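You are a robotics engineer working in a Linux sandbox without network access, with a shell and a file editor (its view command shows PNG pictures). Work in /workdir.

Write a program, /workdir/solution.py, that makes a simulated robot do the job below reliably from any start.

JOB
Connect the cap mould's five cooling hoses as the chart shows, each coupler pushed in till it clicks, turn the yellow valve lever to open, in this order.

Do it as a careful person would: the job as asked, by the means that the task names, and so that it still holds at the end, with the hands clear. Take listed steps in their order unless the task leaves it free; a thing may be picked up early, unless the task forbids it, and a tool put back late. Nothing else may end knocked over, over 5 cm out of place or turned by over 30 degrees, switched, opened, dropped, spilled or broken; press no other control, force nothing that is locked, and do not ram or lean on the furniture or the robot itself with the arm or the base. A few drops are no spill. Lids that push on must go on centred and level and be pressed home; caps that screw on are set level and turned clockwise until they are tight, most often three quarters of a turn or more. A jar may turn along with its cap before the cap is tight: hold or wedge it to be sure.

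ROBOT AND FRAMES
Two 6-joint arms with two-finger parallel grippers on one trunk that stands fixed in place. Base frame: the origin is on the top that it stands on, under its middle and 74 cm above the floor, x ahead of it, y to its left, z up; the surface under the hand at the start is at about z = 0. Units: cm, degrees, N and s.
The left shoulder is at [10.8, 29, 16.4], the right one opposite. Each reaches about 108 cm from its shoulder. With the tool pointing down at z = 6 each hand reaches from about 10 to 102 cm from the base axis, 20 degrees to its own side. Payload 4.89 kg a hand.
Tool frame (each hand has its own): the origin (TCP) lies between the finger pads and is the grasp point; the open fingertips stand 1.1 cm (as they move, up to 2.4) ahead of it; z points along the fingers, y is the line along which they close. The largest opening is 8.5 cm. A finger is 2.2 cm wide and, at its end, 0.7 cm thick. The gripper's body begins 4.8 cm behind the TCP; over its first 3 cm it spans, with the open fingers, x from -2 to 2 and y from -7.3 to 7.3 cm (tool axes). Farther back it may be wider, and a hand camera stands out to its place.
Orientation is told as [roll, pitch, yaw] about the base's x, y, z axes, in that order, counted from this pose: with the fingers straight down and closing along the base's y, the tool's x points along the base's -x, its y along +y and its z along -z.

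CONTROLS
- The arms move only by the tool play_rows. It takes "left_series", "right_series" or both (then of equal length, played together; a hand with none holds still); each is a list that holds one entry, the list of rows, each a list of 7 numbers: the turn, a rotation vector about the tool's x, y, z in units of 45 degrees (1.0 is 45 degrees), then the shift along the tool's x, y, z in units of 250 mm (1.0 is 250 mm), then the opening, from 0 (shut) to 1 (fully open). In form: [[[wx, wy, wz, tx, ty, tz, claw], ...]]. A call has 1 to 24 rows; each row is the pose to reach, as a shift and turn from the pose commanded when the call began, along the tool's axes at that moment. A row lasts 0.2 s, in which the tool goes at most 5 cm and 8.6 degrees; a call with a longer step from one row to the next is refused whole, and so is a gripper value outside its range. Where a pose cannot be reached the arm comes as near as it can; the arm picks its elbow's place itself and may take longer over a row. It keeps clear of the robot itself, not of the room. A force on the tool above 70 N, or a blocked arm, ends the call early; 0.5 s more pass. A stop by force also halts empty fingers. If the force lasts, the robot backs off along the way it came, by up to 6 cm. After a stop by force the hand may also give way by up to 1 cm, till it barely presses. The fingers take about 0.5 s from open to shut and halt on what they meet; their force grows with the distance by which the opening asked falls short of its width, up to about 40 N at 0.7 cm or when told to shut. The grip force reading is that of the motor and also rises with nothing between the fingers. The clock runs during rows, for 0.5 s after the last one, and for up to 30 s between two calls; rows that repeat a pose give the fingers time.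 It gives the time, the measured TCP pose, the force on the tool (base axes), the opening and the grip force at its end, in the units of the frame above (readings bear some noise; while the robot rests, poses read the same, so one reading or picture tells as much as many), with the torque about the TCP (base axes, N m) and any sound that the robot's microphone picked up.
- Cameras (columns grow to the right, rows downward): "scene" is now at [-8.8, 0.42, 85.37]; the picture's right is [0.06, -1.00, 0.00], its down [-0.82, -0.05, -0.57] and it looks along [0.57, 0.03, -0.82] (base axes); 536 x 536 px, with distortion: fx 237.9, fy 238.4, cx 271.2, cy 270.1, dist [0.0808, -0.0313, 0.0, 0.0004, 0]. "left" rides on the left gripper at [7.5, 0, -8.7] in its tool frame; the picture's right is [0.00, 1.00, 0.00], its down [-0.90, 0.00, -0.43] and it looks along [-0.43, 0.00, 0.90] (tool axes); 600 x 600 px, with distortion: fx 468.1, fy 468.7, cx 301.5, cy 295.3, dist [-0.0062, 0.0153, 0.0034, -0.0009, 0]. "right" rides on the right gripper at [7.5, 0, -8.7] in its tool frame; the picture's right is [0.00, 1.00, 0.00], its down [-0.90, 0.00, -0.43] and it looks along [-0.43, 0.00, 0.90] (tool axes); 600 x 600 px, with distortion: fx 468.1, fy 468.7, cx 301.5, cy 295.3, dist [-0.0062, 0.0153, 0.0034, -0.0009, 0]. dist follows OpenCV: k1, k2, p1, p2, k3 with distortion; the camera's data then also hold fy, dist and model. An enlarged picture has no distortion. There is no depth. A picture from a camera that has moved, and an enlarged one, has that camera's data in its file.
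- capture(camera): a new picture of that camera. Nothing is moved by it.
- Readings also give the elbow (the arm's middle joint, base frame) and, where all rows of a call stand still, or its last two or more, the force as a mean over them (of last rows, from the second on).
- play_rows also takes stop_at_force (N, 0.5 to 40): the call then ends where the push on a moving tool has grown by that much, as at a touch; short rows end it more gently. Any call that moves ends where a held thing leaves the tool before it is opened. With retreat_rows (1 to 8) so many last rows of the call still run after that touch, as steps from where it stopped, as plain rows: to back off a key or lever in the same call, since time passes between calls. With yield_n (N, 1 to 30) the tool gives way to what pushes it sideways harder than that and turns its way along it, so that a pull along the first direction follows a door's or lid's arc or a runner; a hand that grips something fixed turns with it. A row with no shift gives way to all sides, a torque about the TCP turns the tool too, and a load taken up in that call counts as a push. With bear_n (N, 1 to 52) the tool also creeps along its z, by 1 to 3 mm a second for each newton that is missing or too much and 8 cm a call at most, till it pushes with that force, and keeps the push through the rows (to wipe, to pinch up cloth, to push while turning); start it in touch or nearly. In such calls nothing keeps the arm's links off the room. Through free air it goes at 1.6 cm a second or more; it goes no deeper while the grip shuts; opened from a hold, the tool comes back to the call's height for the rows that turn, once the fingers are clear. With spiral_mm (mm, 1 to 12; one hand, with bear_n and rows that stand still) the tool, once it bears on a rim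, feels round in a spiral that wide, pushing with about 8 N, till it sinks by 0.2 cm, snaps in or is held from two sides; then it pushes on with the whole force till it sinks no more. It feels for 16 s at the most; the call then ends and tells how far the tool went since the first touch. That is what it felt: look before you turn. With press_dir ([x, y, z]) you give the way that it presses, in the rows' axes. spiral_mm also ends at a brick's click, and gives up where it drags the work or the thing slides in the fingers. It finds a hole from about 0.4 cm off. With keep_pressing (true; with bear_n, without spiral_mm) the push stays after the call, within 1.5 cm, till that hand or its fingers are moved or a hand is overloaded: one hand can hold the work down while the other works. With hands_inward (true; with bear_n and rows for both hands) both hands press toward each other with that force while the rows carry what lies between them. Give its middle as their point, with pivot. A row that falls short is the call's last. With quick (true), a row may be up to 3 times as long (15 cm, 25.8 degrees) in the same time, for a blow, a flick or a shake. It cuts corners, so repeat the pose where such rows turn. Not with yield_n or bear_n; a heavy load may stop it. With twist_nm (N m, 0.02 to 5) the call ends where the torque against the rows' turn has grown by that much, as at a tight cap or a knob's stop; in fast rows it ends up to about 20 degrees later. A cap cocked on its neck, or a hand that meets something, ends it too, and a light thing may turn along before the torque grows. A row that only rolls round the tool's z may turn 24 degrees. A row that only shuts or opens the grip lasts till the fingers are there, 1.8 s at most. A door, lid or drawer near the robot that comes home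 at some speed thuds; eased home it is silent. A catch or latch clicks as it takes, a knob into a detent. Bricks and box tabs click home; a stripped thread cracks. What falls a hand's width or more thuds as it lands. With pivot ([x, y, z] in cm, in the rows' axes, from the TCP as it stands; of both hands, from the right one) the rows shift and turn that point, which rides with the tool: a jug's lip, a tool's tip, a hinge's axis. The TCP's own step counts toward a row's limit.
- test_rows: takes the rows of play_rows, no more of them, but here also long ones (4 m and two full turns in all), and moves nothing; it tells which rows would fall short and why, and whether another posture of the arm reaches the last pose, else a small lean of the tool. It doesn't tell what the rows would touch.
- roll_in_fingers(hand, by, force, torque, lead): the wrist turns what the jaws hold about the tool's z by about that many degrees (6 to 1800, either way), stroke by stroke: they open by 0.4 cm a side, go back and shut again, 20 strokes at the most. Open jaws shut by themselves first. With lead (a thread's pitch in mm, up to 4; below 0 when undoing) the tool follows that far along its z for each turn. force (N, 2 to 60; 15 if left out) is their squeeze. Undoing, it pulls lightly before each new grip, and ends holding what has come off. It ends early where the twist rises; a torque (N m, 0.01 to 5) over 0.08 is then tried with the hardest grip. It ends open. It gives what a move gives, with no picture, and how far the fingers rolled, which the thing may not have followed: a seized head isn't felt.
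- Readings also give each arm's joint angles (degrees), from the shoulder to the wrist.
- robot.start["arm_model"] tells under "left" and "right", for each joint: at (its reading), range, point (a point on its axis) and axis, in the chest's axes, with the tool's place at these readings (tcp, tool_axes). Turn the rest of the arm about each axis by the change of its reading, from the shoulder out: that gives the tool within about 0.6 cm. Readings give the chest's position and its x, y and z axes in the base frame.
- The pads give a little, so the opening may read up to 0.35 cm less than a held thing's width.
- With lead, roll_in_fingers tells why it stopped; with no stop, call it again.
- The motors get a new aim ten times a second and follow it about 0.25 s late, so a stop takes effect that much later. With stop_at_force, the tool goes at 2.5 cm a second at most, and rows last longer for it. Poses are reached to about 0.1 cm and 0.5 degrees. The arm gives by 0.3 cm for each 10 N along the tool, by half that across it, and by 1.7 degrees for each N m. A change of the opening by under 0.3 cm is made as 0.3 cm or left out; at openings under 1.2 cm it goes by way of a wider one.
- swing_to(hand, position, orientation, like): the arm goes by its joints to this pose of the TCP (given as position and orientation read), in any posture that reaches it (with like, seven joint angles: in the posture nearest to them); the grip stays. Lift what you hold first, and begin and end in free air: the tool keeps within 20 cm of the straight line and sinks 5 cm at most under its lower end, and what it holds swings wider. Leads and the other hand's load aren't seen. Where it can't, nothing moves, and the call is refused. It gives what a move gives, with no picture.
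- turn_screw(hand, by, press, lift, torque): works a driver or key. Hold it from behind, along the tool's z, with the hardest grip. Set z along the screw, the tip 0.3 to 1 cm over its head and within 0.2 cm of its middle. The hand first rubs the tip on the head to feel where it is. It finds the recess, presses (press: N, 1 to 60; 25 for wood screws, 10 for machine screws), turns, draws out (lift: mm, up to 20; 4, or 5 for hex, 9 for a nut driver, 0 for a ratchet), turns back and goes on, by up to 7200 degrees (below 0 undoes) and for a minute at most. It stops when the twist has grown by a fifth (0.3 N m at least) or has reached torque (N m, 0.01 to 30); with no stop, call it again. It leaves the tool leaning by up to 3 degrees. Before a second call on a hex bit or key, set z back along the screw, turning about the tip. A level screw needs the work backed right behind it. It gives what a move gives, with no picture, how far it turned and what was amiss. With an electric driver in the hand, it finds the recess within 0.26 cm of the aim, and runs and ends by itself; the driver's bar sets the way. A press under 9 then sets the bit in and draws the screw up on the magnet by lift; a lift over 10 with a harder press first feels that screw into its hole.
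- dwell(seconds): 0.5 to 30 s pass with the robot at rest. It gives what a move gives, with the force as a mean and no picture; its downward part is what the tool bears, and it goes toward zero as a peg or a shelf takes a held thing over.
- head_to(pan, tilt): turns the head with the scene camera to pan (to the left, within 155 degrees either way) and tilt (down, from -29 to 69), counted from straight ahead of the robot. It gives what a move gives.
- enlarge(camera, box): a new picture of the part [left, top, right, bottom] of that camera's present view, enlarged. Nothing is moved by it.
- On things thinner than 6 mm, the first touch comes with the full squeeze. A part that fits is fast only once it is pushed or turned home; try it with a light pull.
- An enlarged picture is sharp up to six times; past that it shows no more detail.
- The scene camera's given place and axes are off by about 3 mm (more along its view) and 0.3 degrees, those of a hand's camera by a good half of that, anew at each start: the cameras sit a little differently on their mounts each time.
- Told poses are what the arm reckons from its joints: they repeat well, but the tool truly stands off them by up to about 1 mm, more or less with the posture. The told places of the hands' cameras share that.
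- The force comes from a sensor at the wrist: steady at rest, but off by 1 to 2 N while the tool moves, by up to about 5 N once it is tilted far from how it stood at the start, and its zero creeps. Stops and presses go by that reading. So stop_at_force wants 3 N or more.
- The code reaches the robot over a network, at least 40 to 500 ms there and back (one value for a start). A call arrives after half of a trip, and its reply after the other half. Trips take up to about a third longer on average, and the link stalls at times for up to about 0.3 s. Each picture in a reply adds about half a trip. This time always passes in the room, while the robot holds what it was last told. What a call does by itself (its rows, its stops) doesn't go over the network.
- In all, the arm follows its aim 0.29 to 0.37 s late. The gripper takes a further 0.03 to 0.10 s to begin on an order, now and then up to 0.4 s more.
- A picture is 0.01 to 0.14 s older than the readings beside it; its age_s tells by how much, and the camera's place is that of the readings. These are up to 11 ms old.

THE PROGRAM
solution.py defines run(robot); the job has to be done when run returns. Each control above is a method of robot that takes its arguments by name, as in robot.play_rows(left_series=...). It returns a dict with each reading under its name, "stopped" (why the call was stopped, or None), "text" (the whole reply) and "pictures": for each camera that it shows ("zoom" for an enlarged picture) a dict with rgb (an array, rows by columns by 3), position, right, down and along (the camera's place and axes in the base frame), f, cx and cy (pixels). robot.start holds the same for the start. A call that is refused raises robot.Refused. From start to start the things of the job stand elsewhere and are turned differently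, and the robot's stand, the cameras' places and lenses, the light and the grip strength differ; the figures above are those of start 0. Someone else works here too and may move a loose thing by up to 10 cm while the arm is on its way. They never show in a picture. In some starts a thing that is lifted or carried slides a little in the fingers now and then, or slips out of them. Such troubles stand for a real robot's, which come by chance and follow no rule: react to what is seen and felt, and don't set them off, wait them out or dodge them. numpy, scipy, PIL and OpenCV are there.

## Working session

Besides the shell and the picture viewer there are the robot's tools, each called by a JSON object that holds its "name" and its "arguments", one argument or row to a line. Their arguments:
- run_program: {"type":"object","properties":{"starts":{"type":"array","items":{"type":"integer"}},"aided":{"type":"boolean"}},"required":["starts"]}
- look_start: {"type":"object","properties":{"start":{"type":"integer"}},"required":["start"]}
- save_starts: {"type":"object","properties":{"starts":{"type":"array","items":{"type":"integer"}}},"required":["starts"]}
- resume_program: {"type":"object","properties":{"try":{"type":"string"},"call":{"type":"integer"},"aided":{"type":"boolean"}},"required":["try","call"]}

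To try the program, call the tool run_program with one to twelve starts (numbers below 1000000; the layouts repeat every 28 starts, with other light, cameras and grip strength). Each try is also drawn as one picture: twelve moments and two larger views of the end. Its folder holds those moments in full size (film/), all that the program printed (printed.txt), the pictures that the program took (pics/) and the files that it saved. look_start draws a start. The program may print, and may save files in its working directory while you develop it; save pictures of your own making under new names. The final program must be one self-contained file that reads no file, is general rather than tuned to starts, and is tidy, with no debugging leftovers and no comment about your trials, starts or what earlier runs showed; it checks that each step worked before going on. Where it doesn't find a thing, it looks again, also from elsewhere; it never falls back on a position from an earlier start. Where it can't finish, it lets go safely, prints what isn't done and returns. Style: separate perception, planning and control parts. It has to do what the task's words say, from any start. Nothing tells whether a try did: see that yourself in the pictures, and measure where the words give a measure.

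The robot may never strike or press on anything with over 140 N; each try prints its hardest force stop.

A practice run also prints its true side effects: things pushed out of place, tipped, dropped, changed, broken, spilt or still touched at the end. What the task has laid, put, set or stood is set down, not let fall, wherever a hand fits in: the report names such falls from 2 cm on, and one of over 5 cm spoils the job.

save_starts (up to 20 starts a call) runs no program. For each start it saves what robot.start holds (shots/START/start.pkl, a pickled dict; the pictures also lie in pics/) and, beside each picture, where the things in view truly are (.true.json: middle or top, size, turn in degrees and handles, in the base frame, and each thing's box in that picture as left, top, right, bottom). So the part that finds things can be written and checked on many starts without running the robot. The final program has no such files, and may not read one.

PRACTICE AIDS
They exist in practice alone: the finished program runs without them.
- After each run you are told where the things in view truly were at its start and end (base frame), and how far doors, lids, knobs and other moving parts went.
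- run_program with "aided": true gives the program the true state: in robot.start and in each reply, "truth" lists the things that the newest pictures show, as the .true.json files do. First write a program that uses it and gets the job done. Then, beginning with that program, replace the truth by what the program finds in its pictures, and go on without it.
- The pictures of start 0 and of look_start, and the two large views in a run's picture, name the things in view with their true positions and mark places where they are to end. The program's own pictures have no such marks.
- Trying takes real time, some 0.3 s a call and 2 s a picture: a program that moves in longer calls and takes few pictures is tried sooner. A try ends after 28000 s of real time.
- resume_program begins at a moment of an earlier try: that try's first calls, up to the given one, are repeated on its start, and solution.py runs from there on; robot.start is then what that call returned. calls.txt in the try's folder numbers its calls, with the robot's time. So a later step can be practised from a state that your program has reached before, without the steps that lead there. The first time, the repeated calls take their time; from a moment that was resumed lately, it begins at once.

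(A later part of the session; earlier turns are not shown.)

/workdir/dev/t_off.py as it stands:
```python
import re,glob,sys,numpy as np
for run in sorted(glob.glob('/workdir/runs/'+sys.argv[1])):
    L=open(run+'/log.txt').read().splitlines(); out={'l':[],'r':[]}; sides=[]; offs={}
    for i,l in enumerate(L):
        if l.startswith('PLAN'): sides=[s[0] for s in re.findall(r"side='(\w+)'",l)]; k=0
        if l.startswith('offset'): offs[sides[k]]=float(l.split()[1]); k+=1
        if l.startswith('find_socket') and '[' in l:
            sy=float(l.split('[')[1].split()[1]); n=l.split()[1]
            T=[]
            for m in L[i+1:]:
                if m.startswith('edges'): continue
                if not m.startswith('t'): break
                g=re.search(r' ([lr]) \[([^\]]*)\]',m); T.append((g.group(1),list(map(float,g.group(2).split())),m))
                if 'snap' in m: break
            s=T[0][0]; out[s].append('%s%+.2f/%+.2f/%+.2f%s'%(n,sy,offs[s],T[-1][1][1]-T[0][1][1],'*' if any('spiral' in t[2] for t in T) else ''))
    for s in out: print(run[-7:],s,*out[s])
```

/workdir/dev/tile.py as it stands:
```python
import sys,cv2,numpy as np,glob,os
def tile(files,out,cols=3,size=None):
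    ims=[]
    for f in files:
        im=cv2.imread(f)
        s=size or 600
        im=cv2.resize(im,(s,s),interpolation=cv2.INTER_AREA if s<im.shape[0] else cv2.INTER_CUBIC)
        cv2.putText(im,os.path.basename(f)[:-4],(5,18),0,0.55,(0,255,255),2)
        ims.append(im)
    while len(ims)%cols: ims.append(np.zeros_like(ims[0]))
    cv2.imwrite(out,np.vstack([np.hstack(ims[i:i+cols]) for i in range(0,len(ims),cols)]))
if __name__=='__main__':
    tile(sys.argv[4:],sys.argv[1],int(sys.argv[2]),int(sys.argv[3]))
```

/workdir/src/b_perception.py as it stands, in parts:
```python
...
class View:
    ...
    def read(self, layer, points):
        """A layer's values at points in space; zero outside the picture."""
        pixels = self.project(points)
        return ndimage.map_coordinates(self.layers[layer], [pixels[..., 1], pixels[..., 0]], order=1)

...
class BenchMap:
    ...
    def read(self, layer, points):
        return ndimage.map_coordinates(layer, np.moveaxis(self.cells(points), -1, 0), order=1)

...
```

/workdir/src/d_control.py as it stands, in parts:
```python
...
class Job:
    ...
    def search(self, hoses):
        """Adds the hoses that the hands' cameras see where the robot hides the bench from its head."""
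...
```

```bash
cd /workdir && python3 dev/t_off.py '017_*'; cat dev/showlog.py; grep -n "spiral" runs/017_*/log.txt | cut -c1-120
```

```text
start10 l 6+0.01/+0.04/-0.06 B-0.03/+0.06/-0.01 5+0.02/+0.05/-0.03 A-0.03/+0.05/-0.07 3-0.00/+0.06/-0.08
start10 r C+0.01/+0.19/-0.06 1+0.08/+0.18/-0.02 D+0.04/+0.18/-0.08 2+0.06/+0.20/+0.04 4+0.06/+0.18/-0.03
start12 l B+0.10/+0.19/-0.04 A+0.09/+0.17/-0.03 6+0.12/+0.21/-0.06 5+0.11/+0.16/-0.04 3+0.07/+0.18/+0.05
start12 r 1-0.05/+0.04/-0.03 2-0.08/+0.03/+0.02 C-0.09/+0.03/+0.04 D-0.10/-0.01/+0.04 4-0.10/-0.00/+0.00
start15 l B+0.13/+0.06/+0.11 A+0.16/+0.09/+0.04 6+0.11/+0.07/+0.13 5+0.12/+0.08/+0.15 3+0.15/+0.09/+0.10
start15 r 1+0.05/-0.10/+0.01 2+0.02/-0.09/+0.08 C+0.03/-0.09/+0.05 D-0.01/-0.09/+0.12 4+0.04/-0.10/+0.05
start16 l B+0.21/+0.10/+0.12 A+0.21/+0.10/+0.01 6+0.20/+0.04/+0.12 5+0.23/+0.11/+0.05 3+0.20/+0.05/+0.08
start16 r 1-0.13/-0.33/+0.07 2-0.11/-0.33/+0.07 C-0.11/-0.33/+0.07 D-0.12/-0.34/+0.01 4-0.12/-0.34/-0.03
start19 l B+0.28/+0.13/+0.04 A+0.26/+0.10/+0.08 6+0.26/+0.14/-0.01 5+0.26/+0.14/-0.05 3+0.25/+0.14/+0.13
start19 r 1-0.21/-0.34/+0.03 2-0.15/-0.33/+0.00 C-0.12/-0.28/+0.08 D-0.14/-0.34/+0.02 4-0.17/-0.33/+0.03
start23 l 6+0.03/+0.05/-0.10 B-0.03/+0.03/+0.04 5+0.07/+0.03/-0.07 A+0.02/+0.03/+0.02 3+0.00/+0.04/+0.06
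start23 r C-0.05/-0.04/-0.07 1-0.09/-0.09/+0.03 D-0.04/-0.06/-0.03 2-0.09/-0.06/+0.10 4-0.09/-0.07/-0.06
start27 l B+0.19/+0.07/-0.01* 6+0.15/+0.06/+0.04 A+0.14/+0.04/-68.75* A+0.13/+0.05/-68.59* A+0.15/+0.06/+0.10 5+0.12/+0.08/+0.05 3+0.10/+0.07/+0.10
start27 r 1+0.01/-0.06/+0.13 C+0.04/-0.09/+0.03 2+0.01/-0.05/+0.14 D+0.02/-0.05/+0.03 4-0.01/-0.06/+0.01
_start5 l 6+0.17/+0.18/+0.08 B+0.15/+0.11/-0.01 B+0.18/+0.13/-0.10 5+0.17/+0.12/-0.09 A+0.13/+0.15/-0.07 3+0.17/+0.14/-0.05
_start5 r C-0.06/-0.08/-0.07 1-0.12/-0.09/-43.98* 1-0.14/-0.12/-0.01 D-0.09/-0.13/-0.03 2-0.12/-0.08/+0.03 4-0.10/-0.10/-0.01
_start7 l 6+0.09/+0.15/+0.03 B+0.07/+0.20/+0.01 3+0.10/+0.19/+0.00 A+0.07/+0.18/+0.06 5+0.08/+0.18/+0.11
_start7 r C+0.03/+0.05/+0.07 1+0.00/+0.03/+0.09 4+0.05/+0.05/+0.02 2+0.05/+0.02/+0.07 D+0.01/+0.07/+0.11
import sys,re
d=sys.argv[1]; a=int(sys.argv[2]) if len(sys.argv)>2 else 0; b=int(sys.argv[3]) if len(sys.argv)>3 else 10**9
for i,l in enumerate(open(d+'/log.txt'),1):
    if a<=i<=b:
        l=re.sub(r'"(left|right) joints allow[^"]*",? ?','',l.rstrip()); l=re.sub(r"'hardest press of base[^']*',? ?",'',l); l=re.sub(r"'stops so far[^']*',? ?",'',l)
        l=re.sub(r' T\[[^\]]*\]','',l); l=l.replace('np.float64','').replace("'stop_at_force': ",'saf').replace('; the commanded pose is now the measured one','').replace(' []','')
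        print(i,re.sub(r' +',' ',l)[:300])
runs/017_start27/log.txt:49:t88.7 n3 {'bear_n': 10, 'spiral_mm': 6, 'press_dir': [-0.9887492349471633, 0.004323878707809
runs/017_start27/log.txt:152:t266.9 n3 {'bear_n': 10, 'spiral_mm': 6, 'press_dir': [-0.985402918017289, -0.0031793726074
runs/017_start27/log.txt:183:t324.2 n3 {'bear_n': 10, 'spiral_mm': 6, 'press_dir': [-0.9865711471664353, -0.001148988894
runs/017_start5/log.txt:107:t191.1 n3 {'bear_n': 10, 'spiral_mm': 6, 'press_dir': [-0.9887557807761611, 0.00214582204481
```

```bash
cd /workdir && python3 dev/showlog.py runs/017_start27 26 54; echo ......; python3 dev/showlog.py runs/017_start27 126 160
```

```text
26 SURVEY Fixture(x=(40.95861705142792), y=(5.402921230170281), yaw=(0.41783506119242625))
27  blue ['(29.9,-22.1,-90)', '(29.9,12.5,89)'] below
28  blue ['(26.8,48.4,84)', '(25.0,14.1,-92)'] below
29  red ['(25.3,0.0,85)', '(21.6,-34.3,-96)'] below
30  red ['(33.8,3.2,90)', '(34.7,-31.2,-87)'] below
31  black ['(12.2,-11.9,-104)', '(20.2,21.6,76)'] below
32 can_follow True
33 PLAN connect blue [(Grip(side='left', tilt=10.0, backward=False, station=-0.95), 'B', 0.0), (Grip(side='right', tilt=10.0, backward=False, station=-0.95), '1', -0.0)] {'left': array([34.93, 29.11, 10.23, 0.42, 10. , 0. ]), 'right': array([35.07, 9.86, 10.23, 0.42, 10. , 0. ])}
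34 t60.7 n24 l [36.78 21.5 36.04 47.89 5.5 -0.1 ] F[ 0.4 -0.1 -0.4] op2.96 r [ 29.79 -19.69 9.53 -89.84 10.2 -0.2 ] F[ 1.3 0.5 -1.1] op3.04
35 t63.5 n11 l [29.72 9.94 9.64 88.9 9.9 0. ] F[ 0.1 0.1 -0.1] op2.96 r [ 29.79 -19.69 9.53 -89.84 10.2 -0.2 ] F[ 1.3 0.2 -1. ] op3.04
36 hover [-0.16 -0.11 0. ] 0.7 blue 0.73
37 hover [-0.24 -0.35 0. ] -0.3 blue 0.81
38 t65.0 n2 l [29.75 10.36 7.05 89.4 9.8 0. ] F[ 0.1 -0.5 0.1] op2.96 r [ 29.69 -20.44 7.06 -90.35 9.7 0.3 ] F[ 0.8 0.4 -0.1] op3.04
39 t67.6 n10 {saf9.0} l [29.66 11.08 2.65 89.4 10.4 0. ] F[ 0.4 -0.3 -0.1] op2.96 r [ 29.58 -21.26 2.63 -90.34 10.2 -0.2 ] F[0.5 0.7 0.1] op3.04
40 t68.7 n1 l [29.66 11.07 2.66 89.4 10.3 0. ] F[ 0.3 -0.5 0.4] op1.75 r [ 29.58 -21.26 2.64 -90.34 10.2 -0.2 ] F[0.5 0.7 0.9] op1.75
41 offset 0.07
42 offset -0.06
43 t73.9 n21 l [34.88 29.13 10.16 0.78 9.8 -0.1 ] F[ 0.8 -0.3 -0.6] op1.79 r [34.97 9.93 10.24 0.42 10. 0.1 ] F[ 0.7 -0.8 -0.3] op1.79
44 t75.4 n4 l [34.92 29.14 5.78 0.06 10.1 -0.2 ] F[ 0.3 -0.4 -0.5] op1.79
45 find_socket B [0. 0.19 0. ]
46 t76.8 n3 l [36.49 29.22 5.67 0.65 10.1 0.3 ] F[-0.4 -0.5 -0.9] op1.79
47 t80.2 n24 {saf14} l [38. 29.2 5.66 0.53 9.9 0.2 ] F[ 0.1 -0.1 -1.4] op1.75 ["stopped in row 14 (left hand): the force on the tool changed by as much as was asked; the commanded pose now lies on the row's line, as far along as the tool got"]
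48 t84.3 n17 {saf30} l [39.58 29.24 5.52 0.17 8.6 -0.2 ] F[-23.9 1.5 1. ] op1.75
49 t88.7 n3 {'bear_n': 10, 'spiral_mm': 6, 'press_dir': [-0.9887492349471633, 0.0043238787078098435, 0.14952008047188592]} l [39.55 29.24 5.51 0.24 9.1 -0.39] F[-0.8 0.1 -0.6] op1.75 ['the left tool went since the first touch: [-0.03, 0.01, -0.01]', 'stopped in row 3 (left hand): it sank and bears agai
50 t89.8 n2 {saf20} l [39.51 29.24 5.52 0.28 9.9 -0.1 ] F[0.1 0.4 0.3] op1.75
51 t91.8 n7 {saf30} l [39.53 29.23 5.53 0.5 9.3 0. ] F[-26.2 1.9 7.3] op1.75
52 t93.9 n7 {saf40} l [39.57 29.21 5.53 0.31 8.5 0.1 ] F[-51.6 3.8 13.9] op1.75 ['heard: snap']
53 t95.8 n1 l [39.54 29.21 5.52 0.3 8.8 0. ] F[-0.3 -0.4 0.3] op3.04
54 t99.1 n13 l [44.83 35.08 50.19 0.3 2.2 -0.1 ] F[ 0.2 0.1 -0.6] op3.04
......
126 t222.9 n13 l [ 31.11 -27.28 5.41 -90.08 9.6 0.1 ] F[0.4 0.3 0.4] op1.75
127 t225.1 n8 {saf9.0} l [ 31.02 -28.6 2.68 -89.48 10.3 0.1 ] F[-0.1 1.1 1. ] op1.75
128 t226.2 n1 l [ 31.02 -28.6 2.67 -89.48 10.3 0.1 ] F[0.5 0.3 0.4] op2.96
129 t231.5 n23 l [45.16 34.89 50.08 -0.4 -0. -0.1 ] F[ 0.4 -0.4 0. ] op2.96
130 SURVEY Fixture(x=(40.95861705142792), y=(5.402921230170281), yaw=(0.41783506119242625))
131  blue ['1', 'B'] below
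132  red ['6', 'C'] below ['blue']
133  blue ['(32.2,-29.4,-88)', '(31.3,4.3,89)'] below
134  red ['(25.2,-0.0,83)', '(21.6,-34.3,-97)'] below
135  black ['(12.2,-11.9,-104)', '(20.2,21.6,76)'] below
136 can_follow True
137 PLAN connect blue [(Grip(side='left', tilt=10.0, backward=False, station=-0.95), 'A', 0.0), (Grip(side='right', tilt=10.0, backward=False, station=-0.95), '2', -0.0)] {'left': array([34.9 , 33.61, 10.23, 0.42, 10. , 0. ]), 'right': array([35.04, 14.36, 10.23, 0.42, 10. , 0. ])}
138 t239.9 n24 l [37.78 17.09 35.97 48.03 5.7 0.3 ] F[ 0. 0.4 -0.3] op2.96 r [ 32.09 -26.9 9.52 -88.16 10.1 0.2 ] F[ 1. -0.1 -1.3] op2.96
139 t242.8 n11 l [31.48 1.9 9.43 89.6 10.1 0. ] F[0. 0.1 0.2] op2.96 r [ 32.09 -26.9 9.53 -88.16 10.1 0.2 ] F[ 1.1 -0.1 -0.7] op2.96
140 hover [-0.24 -0.07 0. ] -4.3 blue 0.49
141 hover [-0.31 -0.45 0. ] 5.3 blue 0.46
142 t244.3 n2 l [30.89 2.17 7.1 84.6 10.1 0. ] F[ 0.3 0.1 -0.3] op2.96 r [ 31.66 -27.82 7.05 -82.67 10.1 -0.39] F[ 1. 0.3 -0.1] op2.96
143 t247.1 n11 {saf9.0} l [30.93 3.03 2.62 85.1 10.1 0. ] F[-0.1 0. 0.1] op2.96 r [ 31.74 -28.52 2.62 -82.68 10.1 0.1 ] F[ 0.8 -0.5 -0.1] op2.96
144 t248.2 n1 l [30.93 3.03 2.62 85.1 10.1 0. ] F[-0.4 0. 0.6] op1.75 r [ 31.74 -28.53 2.63 -82.67 9.7 0.2 ] F[ 0.4 -0.5 0.3] op1.75
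145 offset 0.04
146 offset -0.08
147 t253.4 n21 l [34.97 33.58 10.13 0.58 9.9 -0.1 ] F[-0.1 -0.5 -1.1] op1.75 r [35.15 14.35 10.16 -0.04 10.2 -0.2 ] F[ 1.4 -1.7 -0.4] op1.75
148 t254.9 n4 l [34.89 33.57 5.72 0.2 9.9 0. ] F[ 0.1 -0.7 -0.1] op1.75
149 find_socket A [0. 0.14 0. ]
150 t256.3 n3 l [36.52 33.65 5.76 0.28 10.4 -0.1 ] F[ 0.4 -0.5 -0.7] op1.75
151 t258.5 n24 {saf14} l [37.1 33.71 5.76 0.6 9.8 0. ] F[-1.6 -0.5 -0.1] op1.75 ["stopped in row 8 (left hand): the force on the tool changed by as much as was asked; the commanded pose now lies on the row's line, as far along as the tool got"]
152 t266.9 n3 {'bear_n': 10, 'spiral_mm': 6, 'press_dir': [-0.985402918017289, -0.0031793726074612846, 0.1702086388901417]} l [37.48 33.8 6. -0.54 8.8 0.4 ] F[-2. -1.4 0.5] op1.75 ['the left tool went since the first touch: [0.33, 0.08, 0.22]', 'stopped in row 3 (left hand): it sank and bears again, or 
153 t268.0 n2 {saf20} l [37.36 33.76 5.95 0.17 9.8 -0.2 ] F[-2.7 -1.2 -0.6] op1.75
154 t270.3 n8 {saf25} l [35.07 33.76 6. 0.28 9.9 -0.1 ] F[ 0.3 0. -1. ] op1.75
155 t275.8 n24 l [31.02 2.99 5.57 84.96 10.1 -0.2 ] F[-0.2 0.2 -0.4] op1.75 r [ 31.71 -28.58 5.66 -82.68 10.1 0.1 ] F[ 1.2 -0.9 -0.5] op1.75
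156 t278.0 n8 {saf9.0} l [30.93 2.96 2.61 85.04 10.1 0.2 ] F[ 0.4 -0.1 -0.2] op1.75 r [ 31.77 -28.57 2.61 -82.68 10.1 0.1 ] F[ 1.1 -0.1 0.3] op1.75
157 t279.1 n1 l [30.93 2.96 2.6 85.05 10.1 0.3 ] F[ 0.1 -0.3 -0.3] op3.04 r [ 31.77 -28.57 2.61 -83.18 10.1 0.1 ] F[ 1.4 -0.2 0.3] op3.04
158 t283.8 n20 l [44.93 35.11 50. 0.2 0.2 0. ] F[ 0. -0.1 -0.4] op3.04
159 t288.3 n19 r [ 45.21 -35.1 49.9 0.2 -0.4 0.3 ] F[ 1.6 0.1 -0.8] op3.04
160 SURVEY Fixture(x=(40.95861705142792), y=(5.402921230170281), yaw=(0.41783506119242625))
```

```bash
cd /workdir && python3 dev/showlog.py runs/017_start5 82 116; sed -n 107p runs/017_start5/log.txt; sed -n 152p runs/017_start27/log.txt; cat dev/t_off.py
```

```text
82  black ['(14.5,-12.3,-96)', '(17.6,22.3,84)'] below
83 can_follow True
84 PLAN connect blue [(Grip(side='left', tilt=10.0, backward=False, station=-0.95), 'B', 0.0), (Grip(side='right', tilt=10.0, backward=False, station=-0.95), '1', -0.0)] {'left': array([35.08, 19.27, 10.23, -0.04, 10. , 0. ]), 'right': array([35.07, 0.02, 10.23, -0.04, 10. , 0. ])}
85 t146.5 n24 l [33.42 28.29 35.96 46.8 5.5 0. ] F[ 0.1 0.2 -0.2] op2.97 r [ 23.39 -7.43 9.54 -88.7 9.9 0. ] F[-1.2 0.1 0.5] op2.97
86 t149.4 n11 l [23.58 22.39 9.52 87.2 10. 0. ] F[-0.6 -0.3 -0.1] op2.97 r [ 23.39 -7.43 9.54 -88.7 9.9 0. ] F[-1.2 0.1 0.6] op2.97
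87 hover [-0.04 -0.18 0. ] 2.1 blue 0.69
88 hover [-0.02 0.1 0. ] -1.0 blue 0.76
89 t151.1 n2 l [23.65 22.79 7.14 89.3 10. 0. ] F[-0.4 -0.7 0.5] op2.97 r [ 23.41 -7.82 7.03 -89.7 9.9 0. ] F[-1.2 -0.4 0. ] op2.97
90 t154.0 n11 {saf9.0} l [23.69 23.61 2.59 89.3 10. 0. ] F[-0.3 -0.4 0.4] op2.97 r [ 23.45 -8.58 2.7 -90.2 10.4 0. ] F[-1.1 -0.3 0.6] op2.97
91 t155.2 n1 l [23.68 23.61 2.6 89.3 9.9 0. ] F[-0.5 -0.4 0.6] op1.77 r [ 23.45 -8.58 2.71 -90.2 10.4 0. ] F[-1.2 0. 0.9] op1.77
92 offset 0.11
93 offset -0.09
94 t160.9 n21 l [35.15 19.28 10.18 0.12 9.9 0.1 ] F[-0.2 0.2 -0.4] op1.79 r [35.03 0.02 10.23 0.22 9.9 0.1 ] F[-0.2 -0.7 -0.8] op1.77
95 t162.5 n4 l [35.11 19.27 5.81 0.2 9.9 0. ] F[-0.6 -0.2 -0.5] op1.79
96 find_socket B [0. 0.15 0. ]
97 t164.0 n3 l [36.64 19.24 5.69 -0.2 10.4 0. ] F[-0.7 0. -0.2] op1.79
98 t167.8 n24 {saf14} l [38.3 19.21 5.68 -0.12 10.1 -0.1 ] F[-1.6 -0.3 -0.7] op1.77 ["stopped in row 16 (left hand): the force on the tool changed by as much as was asked; the commanded pose now lies on the row's line, as far along as the tool got"]
99 t170.9 n16 {saf30} l [38.88 19.23 5.64 -0.1 9.3 0. ] F[ 1.1 -0.3 -1.3] op1.77 ['heard: snap', "stopped in row 12 (left hand): the force on the tool changed by as much as was asked; the commanded pose now lies on the row's line, as far along as the tool got"]
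100 t172.5 n1 l [38.87 19.23 5.73 -0.1 9.8 0. ] F[-0.2 0.1 -0.3] op2.97
101 t175.8 n13 l [44.82 35.05 50.03 -0.1 0.1 -0.2 ] F[ 0. -0.4 0. ] op2.97
102 t178.0 n7 r [35.1 8.97 5.75 0.02 9.9 0.1 ] F[ 0.1 -2. -0.8] op1.77
103 find_socket 1 [ 0. -0.12 0. ]
104 t179.5 n3 r [36.61 9. 5.72 -0.1 10.3 0. ] F[-0.8 -1.2 -0.1] op1.77
105 t183.1 n24 {saf14} r [38.1 9.01 5.69 -0.15 9.5 -0.3 ] F[-0.7 -0.8 0.3] op1.77 ["stopped in row 14 (right hand): the force on the tool changed by as much as was asked; the commanded pose now lies on the row's line, as far along as the tool got"]
106 t186.5 n17 {saf30} r [38.95 9.01 5.58 -0.16 8.6 -0.4 ] F[ 1.8 -1.7 -0.1] op1.77 ["stopped in row 14 (right hand): the force on the tool changed by as much as was asked; the commanded pose now lies on the row's line, as far along as the tool got"]
107 t191.1 n3 {'bear_n': 10, 'spiral_mm': 6, 'press_dir': [-0.9887557807761611, 0.002145822044812947, 0.14952391591138897]} r [38.95 8.99 5.61 0.37 8. -0.89] F[-0.7 -1.1 0.6] op1.77 ['the right tool went since the first touch: [0.0, -0.02, 0.01]', 'stopped in row 3 (right hand): it sank and bears again,
108 t192.2 n2 {saf20} r [38.91 8.98 5.56 -0.05 9.8 -0.3 ] F[-0.5 0.5 -2.8] op1.77
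109 t194.8 n12 {saf30} r [39.15 8.97 5.57 -0.2 9.6 0. ] F[ 1.7 -1.3 -1. ] op1.77 ["stopped in row 10 (right hand): the force on the tool changed by as much as was asked; the commanded pose now lies on the row's line, as far along as the tool got"]
110 t197.6 n10 {saf40} r [39.44 8.96 5.53 0.23 9.5 0.2 ] F[-28.9 -3.2 2.8] op1.77
111 t200.8 n12 {saf25} r [36.07 8.92 5.55 0.05 10.4 0.3 ] F[-0.2 -1.2 -1.1] op1.77
112 t205.5 n20 r [ 18.89 -0.45 10.18 -90.08 10.2 0.1 ] F[-1.2 -0.8 -0.8] op1.77
113 t209.7 n17 {saf9.0} r [ 18.9 -0.38 2.69 -90.08 9.8 0.1 ] F[-0.9 -0.7 1.4] op1.77
114 t210.8 n1 r [ 18.9 -0.38 2.68 -90.08 9.8 0.1 ] F[-0.9 -0.3 0.1] op3.04
115 t215.6 n20 r [ 45.1 -34.98 49.95 0.2 -0. 0. ] F[-0.6 -0.6 -0.1] op3.04
116 SURVEY Fixture(x=(40.92154475840317), y=(-4.482688807266852), yaw=(-0.03686551711525304))
t191.1 n3 {'bear_n': 10, 'spiral_mm': 6, 'press_dir': [-0.9887557807761611, 0.002145822044812947, 0.14952391591138897]} r [38.95  8.99  5.61  0.37  8.   -0.89] F[-0.7 -1.1  0.6] T[ 0.22 -0.01  0.07] op1.77 ["right joints allow a turn about the tool's z of: [120.0, -220.0]", 'the right tool went since the first touch: [0.0, -0.02, 0.01]', 'stopped in row 3 (right hand): it sank and bears again, or is held from two sides; the commanded pose is now the measured one']
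t266.9 n3 {'bear_n': 10, 'spiral_mm': 6, 'press_dir': [-0.985402918017289, -0.0031793726074612846, 0.1702086388901417]} l [37.48 33.8   6.   -0.54  8.8   0.4 ] F[-2.  -1.4  0.5] T[0.02 0.06 0.03] op1.75 ["left joints allow a turn about the tool's z of: [160.0, -180.0]", 'the left tool went since the first touch: [0.33, 0.08, 0.22]', 'stopped in row 3 (left hand): it sank and bears again, or is held from two sides; the commanded pose is now the measured one']
import re,glob,sys,numpy as np
for run in sorted(glob.glob('/workdir/runs/'+sys.argv[1])):
    L=open(run+'/log.txt').read().splitlines(); out={'l':[],'r':[]}; sides=[]; offs={}
    for i,l in enumerate(L):
        if l.startswith('PLAN'): sides=[s[0] for s in re.findall(r"side='(\w+)'",l)]; k=0
        if l.startswith('offset'): offs[sides[k]]=float(l.split()[1]); k+=1
        if l.startswith('find_socket') and '[' in l:
            sy=float(l.split('[')[1].split()[1]); n=l.split()[1]
            T=[]
            for m in L[i+1:]:
                if m.startswith('edges'): continue
                if not m.startswith('t'): break
                g=re.search(r' ([lr]) \[([^\]]*)\]',m); T.append((g.group(1),list(map(float,g.group(2).split())),m))
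                if 'snap' in m: break
            s=T[0][0]; out[s].append('%s%+.2f/%+.2f/%+.2f%s'%(n,sy,offs[s],T[-1][1][1]-T[0][1][1],'*' if any('spiral' in t[2] for t in T) else ''))
    for s in out: print(run[-7:],s,*out[s])
```

```bash
cd /workdir && cat > dev/t_push.py <<'EOF'
import re,glob,sys,numpy as np
for run in sorted(sum((glob.glob('/workdir/runs/'+a) for a in sys.argv[1:]),[])):
    L=open(run+'/log.txt').read().splitlines(); out={'l':[],'r':[]}
    for i,l in enumerate(L):
        if l.startswith('find_socket') and '[' in l:
            n=l.split()[1]; T=[]
            for m in L[i+1:]:
                if not m.startswith('t'): break
                g=re.search(r' ([lr]) \[([^\]]*)\]',m); T.append((g.group(1),list(map(float,g.group(2).split())),m))
                if 'snap' in m or "force': 25" in m: break
            x0=T[0][1][0]+0.6
            out[T[0][0]].append('%s %.2f>%.2f%s'%(n,T[1][1][0]-x0,T[-1][1][0]-x0,'' if len(T)<=3 else '*'))
    for s in out: print(run[-7:],s,' | '.join(out[s]))
EOF
python3 dev/t_push.py '016_*' '017_*'; ls runs/017_start27; head -c 1500 runs/017_start27/calls.txt
```

```text
_start0 l B 0.88>1.41 | A 0.87>1.39 | 6 1.04>1.50 | 5 1.00>1.53 | 3 1.01>1.50
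_start0 r C 0.96>1.46 | 1 0.82>1.31 | 2 0.78>1.31 | C 0.95>1.50 | D 0.89>1.41 | 4 0.89>1.37
start45 l B 1.11>2.03 | 1 0.75>2.06 | 6 1.11>2.10 | A 1.12>2.03 | 5 1.10>2.08 | 3 1.03>2.02
start45 r C 0.85>2.22 | C 0.82>2.11 | 2 0.74>2.07 | D 0.83>2.15 | 4 0.76>2.13
_start6 l 6 0.67>1.31 | B 1.03>1.98 | A 1.04>2.13 | 5 0.79>1.44 | 3 0.94>1.48
_start6 r C 0.99>1.57 | C 1.11>1.63 | 1 1.34>1.84 | 2 1.30>2.20 | D 1.06>2.15 | 4 1.11>1.58
start10 l 6 0.81>1.33 | B 1.03>1.72 | 5 0.70>1.34 | A 1.08>1.60 | 3 0.85>1.37
start10 r C 0.81>1.30 | 1 1.23>1.79 | D 0.86>1.34 | 2 1.23>1.71 | 4 1.07>1.60
start12 l B 0.97>1.62 | A 0.93>1.59 | 6 0.84>1.40 | 5 0.86>1.43 | 3 1.01>1.67
start12 r 1 1.03>1.67 | 2 1.13>1.80 | C 0.93>1.52 | D 0.78>1.34 | 4 0.95>2.05
start15 l B 1.03>1.68 | A 1.13>1.68 | 6 0.80>1.65 | 5 0.76>1.44 | 3 0.90>2.22
start15 r 1 1.33>1.92 | 2 1.38>1.88 | C 1.12>1.70 | D 0.95>1.69 | 4 1.11>2.22
start16 l B 0.79>1.45 | A 0.83>1.46 | 6 0.61>1.52 | 5 0.70>1.28 | 3 0.81>1.38
start16 r 1 1.10>1.67 | 2 1.16>1.76 | C 1.03>1.63 | D 1.07>1.68 | 4 1.16>1.74
start19 l B 0.75>2.09 | A 0.70>2.06 | 6 0.72>1.89 | 5 0.82>1.81 | 3 0.89>2.18
start19 r 1 1.07>2.12 | 2 0.99>2.07 | C 0.90>2.11 | D 1.15>2.20 | 4 0.92>2.11
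start23 l 6 0.94>2.20 | B 0.79>2.07 | 5 0.90>2.13 | A 0.84>2.18 | 3 0.83>2.16
start23 r C 0.67>2.18 | 1 0.89>2.20 | D 0.80>2.21 | 2 1.01>2.16 | 4 0.80>2.29
start27 l B 0.91>2.48* | 6 0.64>2.17 | A -0.02>-2.05* | A 0.64>-0.59* | A 1.06>2.37 | 5 0.60>2.16 | 3 0.78>2.30
start27 r 1 1.40>2.12 | C 1.05>2.10 | 2 0.89>2.25 | D 0.97>2.08 | 4 1.24>2.22
_start5 l 6 0.89>1.41 | B 1.06>1.64 | B 0.99>2.20 | 5 0.92>1.46 | A 0.85>1.46 | 3 0.97>1.47
_start5 r C 0.83>1.45 | 1 0.89>-1.14* | 1 0.86>1.45 | D 0.77>1.50 | 2 0.90>1.46 | 4 0.76>2.25
_start7 l 6 0.89>1.37 | B 1.01>1.50 | 3 0.90>1.38 | A 0.97>1.53 | 5 0.88>1.36
_start7 r C 0.95>1.47 | 1 1.21>1.70 | 4 0.98>1.50 | 2 1.18>1.66 | D 0.95>1.45
calls.txt
film
film.png
log.txt
pics
printed.txt
solution.py
1 3.1 s play_rows
2 4.4 s head_to
3 4.5 s capture
4 4.8 s enlarge
5 4.9 s enlarge
6 5.1 s enlarge
7 7.9 s play_rows
8 8.0 s capture
9 10.9 s play_rows
10 11.0 s capture
11 13.9 s play_rows
12 16.8 s play_rows
13 16.9 s enlarge
14 17.0 s enlarge
15 22.3 s test_rows
16 26.4 s play_rows
17 26.5 s capture
18 27.6 s play_rows
19 30.3 s play_rows
20 31.4 s play_rows
21 36.9 s play_rows
22 42.3 s play_rows
23 44.7 s play_rows
24 45.8 s play_rows
25 50.5 s play_rows
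26 50.5 s enlarge
27 50.7 s enlarge
28 55.2 s test_rows
29 60.7 s play_rows
30 63.5 s play_rows
31 63.6 s capture
32 63.8 s capture
33 65.0 s play_rows
34 67.6 s play_rows
35 68.7 s play_rows
36 68.8 s capture
37 68.9 s capture
38 73.9 s play_rows
39 75.4 s play_rows
40 75.4 s capture
41 76.8 s play_rows
42 80.2 s play_rows
43 84.3 s play_rows
44 88.7 s play_rows
45 89.8 s play_rows
46 91.8 s play_rows
47 93.9 s play_rows
48 95.8 s play_rows
49 99.1 s play_rows
50 101.2 s play_rows
51 101.3 s capture
52 102.7 s play_rows
53 106.8 s play_rows
54 110.1 s play_rows
55 111.6 s play_rows
56 116.3 s play_rows
57 116.4 s enlarge
58 116.5 s enlarge
59 120.8 s test_rows
60 125.0 s play_rows
61 125.1 s capture
62 126.3 s play_rows
63 129.0 s play_rows
64 130.1 s play_rows
65 135.5 s play_rows
66 138.6 s play_rows
67 140.9 s play_rows
68 141.9 s play_rows
69 146.6 s play_rows
70 146.7 s enlarge
71 146.8 s enlarge
72 150.6 s test_rows
73 156.0 s play_rows
74 158.9 s play_rows
75 159.0 s capture
76 159.2 s capture
77 160.3 s play_rows
```

```bash
cd /workdir && for r in runs/01[4567]_*; do python3 - $r <<'EOF'
import sys,re
L=open(sys.argv[1]+'/log.txt').read().splitlines(); out=[]; kind=None
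for l in L:
    if l.startswith('PLAN'): kind=l.split()[1]
    if l.startswith('hover') and kind=='connect': out.append(l.split()[-1][1:])
print(sys.argv[1][5:],' '.join(out))
EOF
done; python3 dev/showlog.py runs/017_start27 176 187
```

```text
014_start14 .82 .77 .88 .76 .86 .81 .84 .86
014_start30 .89 .88 .85 .86 .88 .88 .88 .89 .90 .89
014_start32 .91 .86 .85 .91 .92 .89 .87 .93 .87 .89
014_start36 .89 .80 .77 .85 .88 .84 .81 .86
014_start37 .72 .91 .90 .80 .69 .90 .89 .79 .78 .86
014_start39 .81 .79 .70 .74 .86 .84 .73 .74 .83 .82
014_start46 .82 .91 .85 .92 .92 .88 .92 .88 .86 .91
014_start48 .80 .89 .82 .90 .89 .88 .90 .86 .89 .84
014_start52 .90 .70 .85 .74 .83 .89 .89 .81 .83 .90
014_start53 .88 .74 .90 .76 .84 .91 .83 .90 .88 .83
014_start54 .82 .85 .63 .84 .67 .87 .88 .78 .88 .82 .79 .89
014_start6 .83 .82 .77 .81 .83 .83 .83 .81 .86 .84
015_start14 .82 .75 .87 .74 .83 .86 .51 .55 .52 .55 .86 .82
015_start26 .89 .87 .92 .85 .88 .85 .89 .90 .90 .86
015_start36 .89 .81 .88 .83 .78 .84 .76 .85 .79 .86
015_start49 .88 .70 .83 .89 .86 .76 .83 .91 .88 .82
016_start0 .84 .92 .92 .73 .91 .81 .91 .82 .85 .91 .86 .91 .85 .92 .86 .91 .90 .83
016_start45 .86 .81 .87 .85 .89 .86 .83 .85 .83 .84 .87 .85 .88 .86 .85 .86
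016_start6 .82 .78 .83 .76 .72 .78 .75 .79 .83 .84 .82 .81 .87 .80 .88 .81 .82 .79
017_start10 .86 .80 .80 .80 .87 .81 .78 .81 .84 .85
017_start12 .89 .73 .87 .78 .82 .90 .83 .90 .87 .81
017_start15 .89 .89 .86 .87 .91 .88 .91 .88 .88 .88
017_start16 .79 .90 .75 .91 .93 .82 .93 .82 .82 .89
017_start19 .91 .73 .88 .77 .83 .88 .81 .91 .90 .85
017_start23 .86 .81 .78 .79 .86 .82 .76 .81 .84 .86
017_start27 .73 .81 .87 .81 .49 .46 .41 .48 .45 .49 .86 .81 .81 .85
017_start5 .84 .74 .69 .76 .68 .79 .85 .76 .69 .79 .80 .84
017_start7 .81 .87 .79 .75 .81 .80 .82 .76 .82 .87
176 offset -0.09
177 t310.3 n21 l [35.01 33.52 10.34 0.35 10. 0.3 ] F[ 0.4 -0.3 -1.2] op1.75 r [34.85 14.37 10.29 0.45 9.8 0.3 ] F[ 0.6 -1.1 0. ] op1.75
178 t311.8 n4 l [34.89 33.61 5.75 0.47 9.9 -0.2 ] F[-0.2 -0.3 -1. ] op1.75
179 find_socket A [0. 0.13 0. ]
180 t313.2 n3 l [36.48 33.7 5.73 0.47 9.9 -0.2 ] F[-0.4 -1. -1.1] op1.75
181 t316.4 n24 {saf14} l [37.72 33.64 5.68 0.17 10. 0.39] F[-0.5 0.1 -0.7] op1.75 ["stopped in row 13 (left hand): the force on the tool changed by as much as was asked; the commanded pose now lies on the row's line, as far along as the tool got"]
182 t318.9 n19 {saf30} l [37.89 33.67 5.72 0.48 9.4 -0.1 ] F[ 0.4 -0.1 -0.7] op1.75 ["stopped in row 9 (left hand): the force on the tool changed by as much as was asked; the commanded pose now lies on the row's line, as far along as the tool got"]
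183 t324.2 n3 {'bear_n': 10, 'spiral_mm': 6, 'press_dir': [-0.9865711471664353, -0.001148988894514665, 0.1633280484277709]} l [38.4 33.72 5.99 0.42 8.8 0.1 ] F[-1.8 -1. 0. ] op1.75 ['the left tool went since the first touch: [0.34, 0.04, 0.27]', 'stopped in row 3 (left hand): it sank and bears again, or
184 t325.3 n2 {saf20} l [38.33 33.72 5.92 0.32 10. 0.1 ] F[-4.3 0.6 -0.1] op1.75
185 t328.9 n15 {saf30} l [39.55 33.74 5.72 0.12 8.8 0.1 ] F[-29. 1.1 0.4] op1.75
186 t330.8 n6 {saf40} l [39.57 33.74 5.73 0.49 8.4 -0.1 ] F[-53.1 4.3 4.3] op1.75
187 t334.1 n13 {saf25} l [36.49 33.72 5.88 0.66 11.2 -0.2 ] F[ 0.6 -0.4 -0.4] op1.75
```

```bash
cd /workdir && ls runs/017_start27/pics | grep -v json | sed -n 20,50p | tr '\n' ' '; grep -n "capture\|enlarge" runs/017_start27/calls.txt | sed -n 34,56p | tr '\n' ';'
```

```text
065_right.png 073_zoom.png 074_zoom.png 078_right.png 089_zoom.png 090_zoom.png 095_right.png 096_left.png 101_right.png 102_left.png 105_right.png 114_left.png 121_zoom.png 122_zoom.png 126_left.png 136_zoom.png 137_zoom.png 142_left.png 143_right.png 147_left.png 148_right.png 152_left.png 165_zoom.png 166_zoom.png 171_left.png 172_right.png 176_left.png 177_right.png 180_left.png 197_zoom.png 198_zoom.png 115:115 242.9 s capture;116:116 243.1 s capture;120:120 248.3 s capture;121:121 248.4 s capture;124:124 254.9 s capture;135:135 288.3 s enlarge;136:136 288.5 s enlarge;140:140 299.6 s capture;141:141 299.8 s capture;145:145 305.2 s capture;146:146 305.3 s capture;149:149 311.9 s capture;163:163 352.1 s enlarge;164:164 352.4 s enlarge;167:167 358.8 s capture;176:176 379.9 s enlarge;177:177 380.0 s enlarge;181:181 390.2 s capture;182:182 390.4 s capture;186:186 395.4 s capture;187:187 395.6 s capture;190:190 402.2 s capture;197:197 417.0 s capture;
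```

```bash
cd /workdir && ls runs/017_start27/pics | grep -v json | tr '\n' ' ' | cut -c1-2000; P=runs/017_start27/pics; python3 dev/tile.py out/t.png 3 500 $P/136_zoom.png $P/137_zoom.png $P/142_left.png $P/147_left.png $P/152_left.png $P/114_left.png
```

```text
000_left.png 000_right.png 000_scene.png 003_scene.png 004_zoom.png 005_zoom.png 006_zoom.png 008_left.png 011_right.png 015_zoom.png 016_zoom.png 020_left.png 033_zoom.png 034_zoom.png 039_left.png 040_right.png 045_left.png 046_right.png 050_left.png 065_right.png 073_zoom.png 074_zoom.png 078_right.png 089_zoom.png 090_zoom.png 095_right.png 096_left.png 101_right.png 102_left.png 105_right.png 114_left.png 121_zoom.png 122_zoom.png 126_left.png 136_zoom.png 137_zoom.png 142_left.png 143_right.png 147_left.png 148_right.png 152_left.png 165_zoom.png 166_zoom.png 171_left.png 172_right.png 176_left.png 177_right.png 180_left.png 197_zoom.png 198_zoom.png 201_left.png 211_zoom.png 212_zoom.png 216_left.png 217_right.png 222_left.png 223_right.png 226_left.png 234_right.png 240_zoom.png 241_zoom.png 245_left.png 255_zoom.png 256_zoom.png 260_right.png 261_left.png 265_right.png 266_left.png 269_right.png 277_left.png 283_zoom.png 284_zoom.png 288_left.png 297_zoom.png 298_zoom.png 303_left.png 304_right.png 308_left.png 309_right.png 312_left.png 320_right.png 326_zoom.png 327_zoom.png 328_zoom.png 336_zoom.png 
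```

View /workdir/out/t.png

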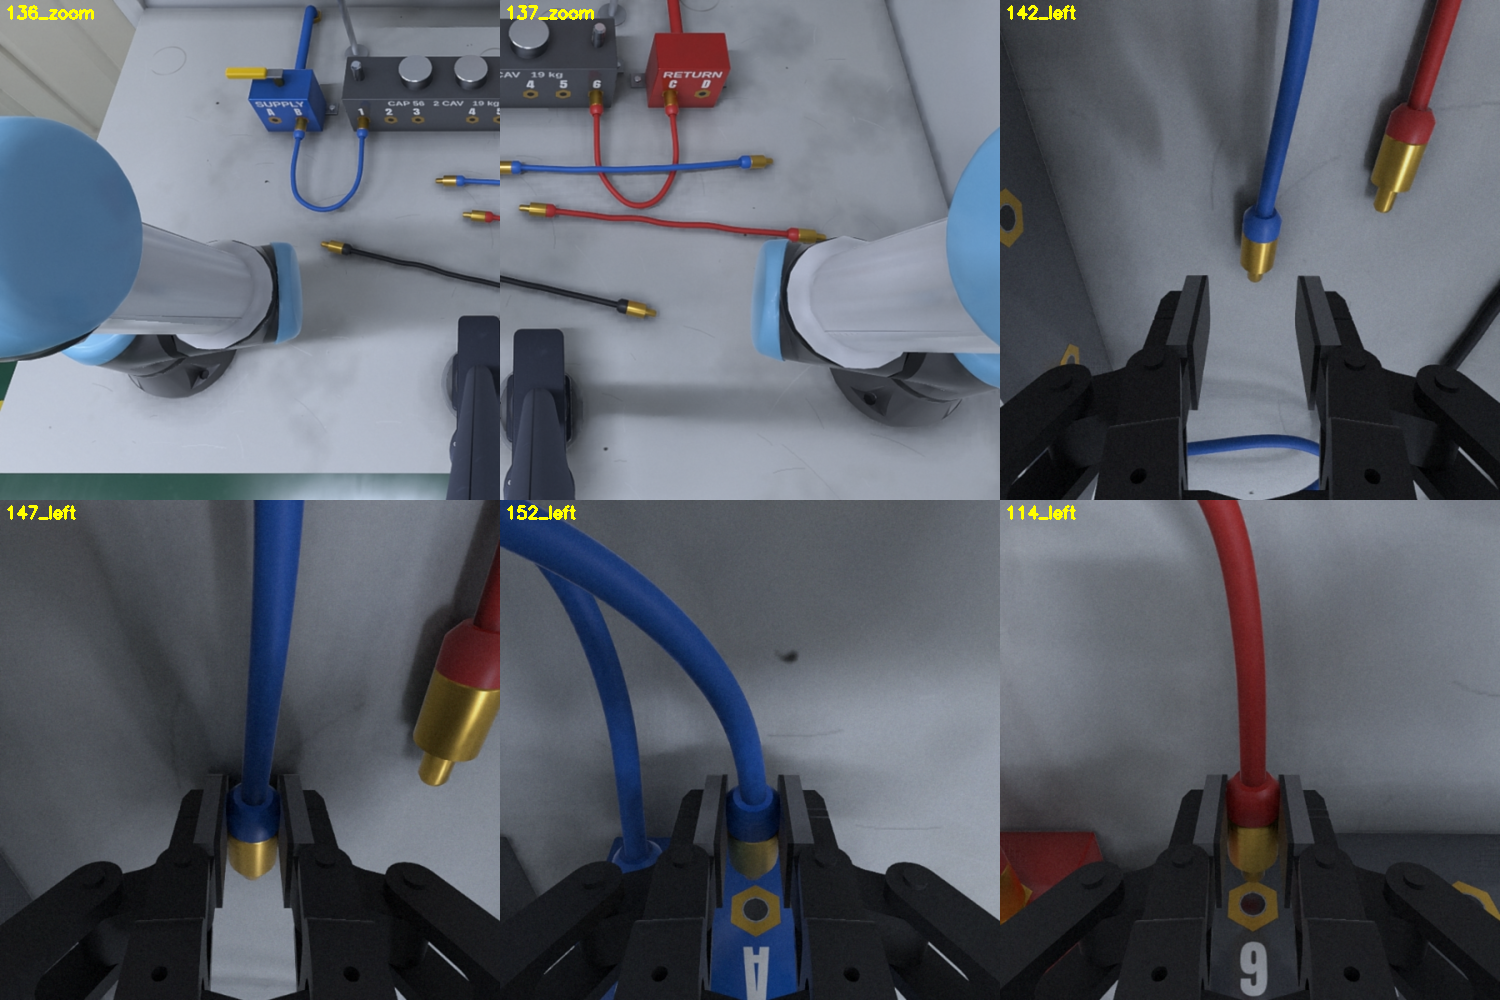

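```bash
cd /workdir && cat dev/t_seated.py | head -30; cat runs/017_start27/pics/142_left.json | head -c 900; echo; grep -n "def load" -A14 dev/*.py | head -40
```

```text
from lib import *
import re,os
def surveys(run):
    """(fixture, seated names, [pictures], shift) for each survey of a run"""
    log=open(run+'/log.txt').read(); parts=log.split('SURVEY ')[1:]
    zs=sorted(glob.glob(run+'/pics/*_zoom.png')); n=[int(os.path.basename(z)[:3]) for z in zs]
    prs=[(zs[i],zs[i+1]) for i in range(len(zs)-1) if n[i+1]<=n[i]+2 and json.load(open(zs[i][:-4]+'.json'))['f']<1000 and json.load(open(zs[i+1][:-4]+'.json'))['f']<1000]
    seen=[np.array(list(map(float,m))) for m in re.findall(r'fit_sockets Fixture\(x=np.float64\(([-\d.e]+)\), y=np.float64\(([-\d.e]+)\)',log)]
    for p,pr in zip(parts,prs):
        f=Fixture(*map(float,re.findall(r'float64\(([-\d.e]+)\)',p.splitlines()[0])))
        names={}
        for l in p.splitlines()[1:]:
            if not l.startswith('   '): break
            for nme in re.findall(r"'([A-D1-6])'",l): names[nme]=l.split()[0]
        yield f,names,pr,np.array([f.x-seen[-2][0],f.y-seen[-2][1],0])
if __name__=='__main__':
  yes,no=[],[]
  for run in sorted(glob.glob('/workdir/runs/014_start*')):
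    for f,names,pr,shift in list(surveys(run))[::2]:
        V=[View(pic(p),shift) for p in pr]
        for n in SOCKETS:
            c=seated_coupler(f,n,'red'); v=best_view(V,c.centre); tr=c.centre+grid(around(.3,.15),around(.3,.15),[0])
            s=coupler_score(v,tr,np.tile(direction(c.heading),(len(tr),1)),0.25).max()
            b=v.read('brass',np.array([c.at(st)+0.6*UP for st in (-1.0,-0.7,-0.4)])).mean()
            (yes if n in names else no).append((s,b))
  for k,a in (('seated',yes),('empty',no)): print(k,len(a),np.percentile(a,[0,2,50,98,100],axis=0).T.round(2))
{"position": [31.38, -6.94, 16.77], "right": [-1.0, 0.0071, 0.0006], "down": [0.0061, 0.8134, 0.5815], "along": [0.0037, 0.5816, -0.8134], "f": 468.1, "cx": 301.5, "cy": 295.3, "fy": 468.7, "dist": [-0.0062, 0.0153, 0.0034, -0.0009, 0], "model": "radial", "age_s": 0.027}
dev/cam.py:2:def loadpic(path):
dev/cam.py-3-    d=json.load(open(path[:-4]+'.json')); d['rgb']=np.ascontiguousarray(cv2.imread(path)[...,::-1]); return d
dev/cam.py-4-class Cam:
dev/cam.py-5-    def __init__(s,d):
dev/cam.py-6-        s.rgb=d['rgb']; s.p=np.array(d['position'],float); s.R=np.array([d['right'],d['down'],d['along']],float)
dev/cam.py-7-        u,_,vt=np.linalg.svd(s.R); s.R=u@vt
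dev/cam.py-8-        s.K=np.array([[d['f'],0,d['cx']],[0,d.get('fy',d['f']),d['cy']],[0,0,1]]); s.D=np.array(d.get('dist',[0]*5),float)
dev/cam.py-9-    def proj(s,P):
dev/cam.py-10-        P=np.asarray(P,float); c=(P.reshape(-1,3)-s.p)@s.R.T
dev/cam.py-11-        return cv2.projectPoints(c,np.zeros(3),np.zeros(3),s.K,s.D)[0].reshape(P.shape[:-1]+(2,))
dev/cam.py-12-    def ray(s,uv):
dev/cam.py-13-        uv=np.asarray(uv,float); n=cv2.undistortPoints(uv.reshape(-1,1,2),s.K,s.D).reshape(-1,2)
dev/cam.py-14-        d=np.c_[n,np.ones(len(n))]@s.R
dev/cam.py-15-        return (d/np.linalg.norm(d,axis=1)[:,None]).reshape(uv.shape[:-1]+(3,))
dev/cam.py-16-    def plane(s,uv,ax,val):
--
dev/mont.py:2:def load(s): return pickle.load(open(f'/workdir/shots/{s}/start.pkl','rb'))
dev/mont.py-3-for g in range(4):
dev/mont.py-4-    tiles=[]
dev/mont.py-5-    for s in range(g*7,g*7+7):
dev/mont.py-6-        im=load(s)['pictures']['scene']['rgb'][140:420,110:430]
dev/mont.py-7-        im=cv2.resize(im,None,fx=1.6,fy=1.6,interpolation=cv2.INTER_CUBIC)
dev/mont.py-8-        cv2.putText(im,str(s),(5,25),0,0.9,(255,255,0),2)
dev/mont.py-9-        tiles.append(im)
dev/mont.py-10-    tiles+= [np.zeros_like(tiles[0])]*2
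dev/mont.py-11-    m=np.vstack([np.hstack(tiles[i*3:i*3+3]) for i in range(3)])
dev/mont.py-12-    cv2.imwrite(f'/workdir/out/m{g}.png',m[...,::-1])
```

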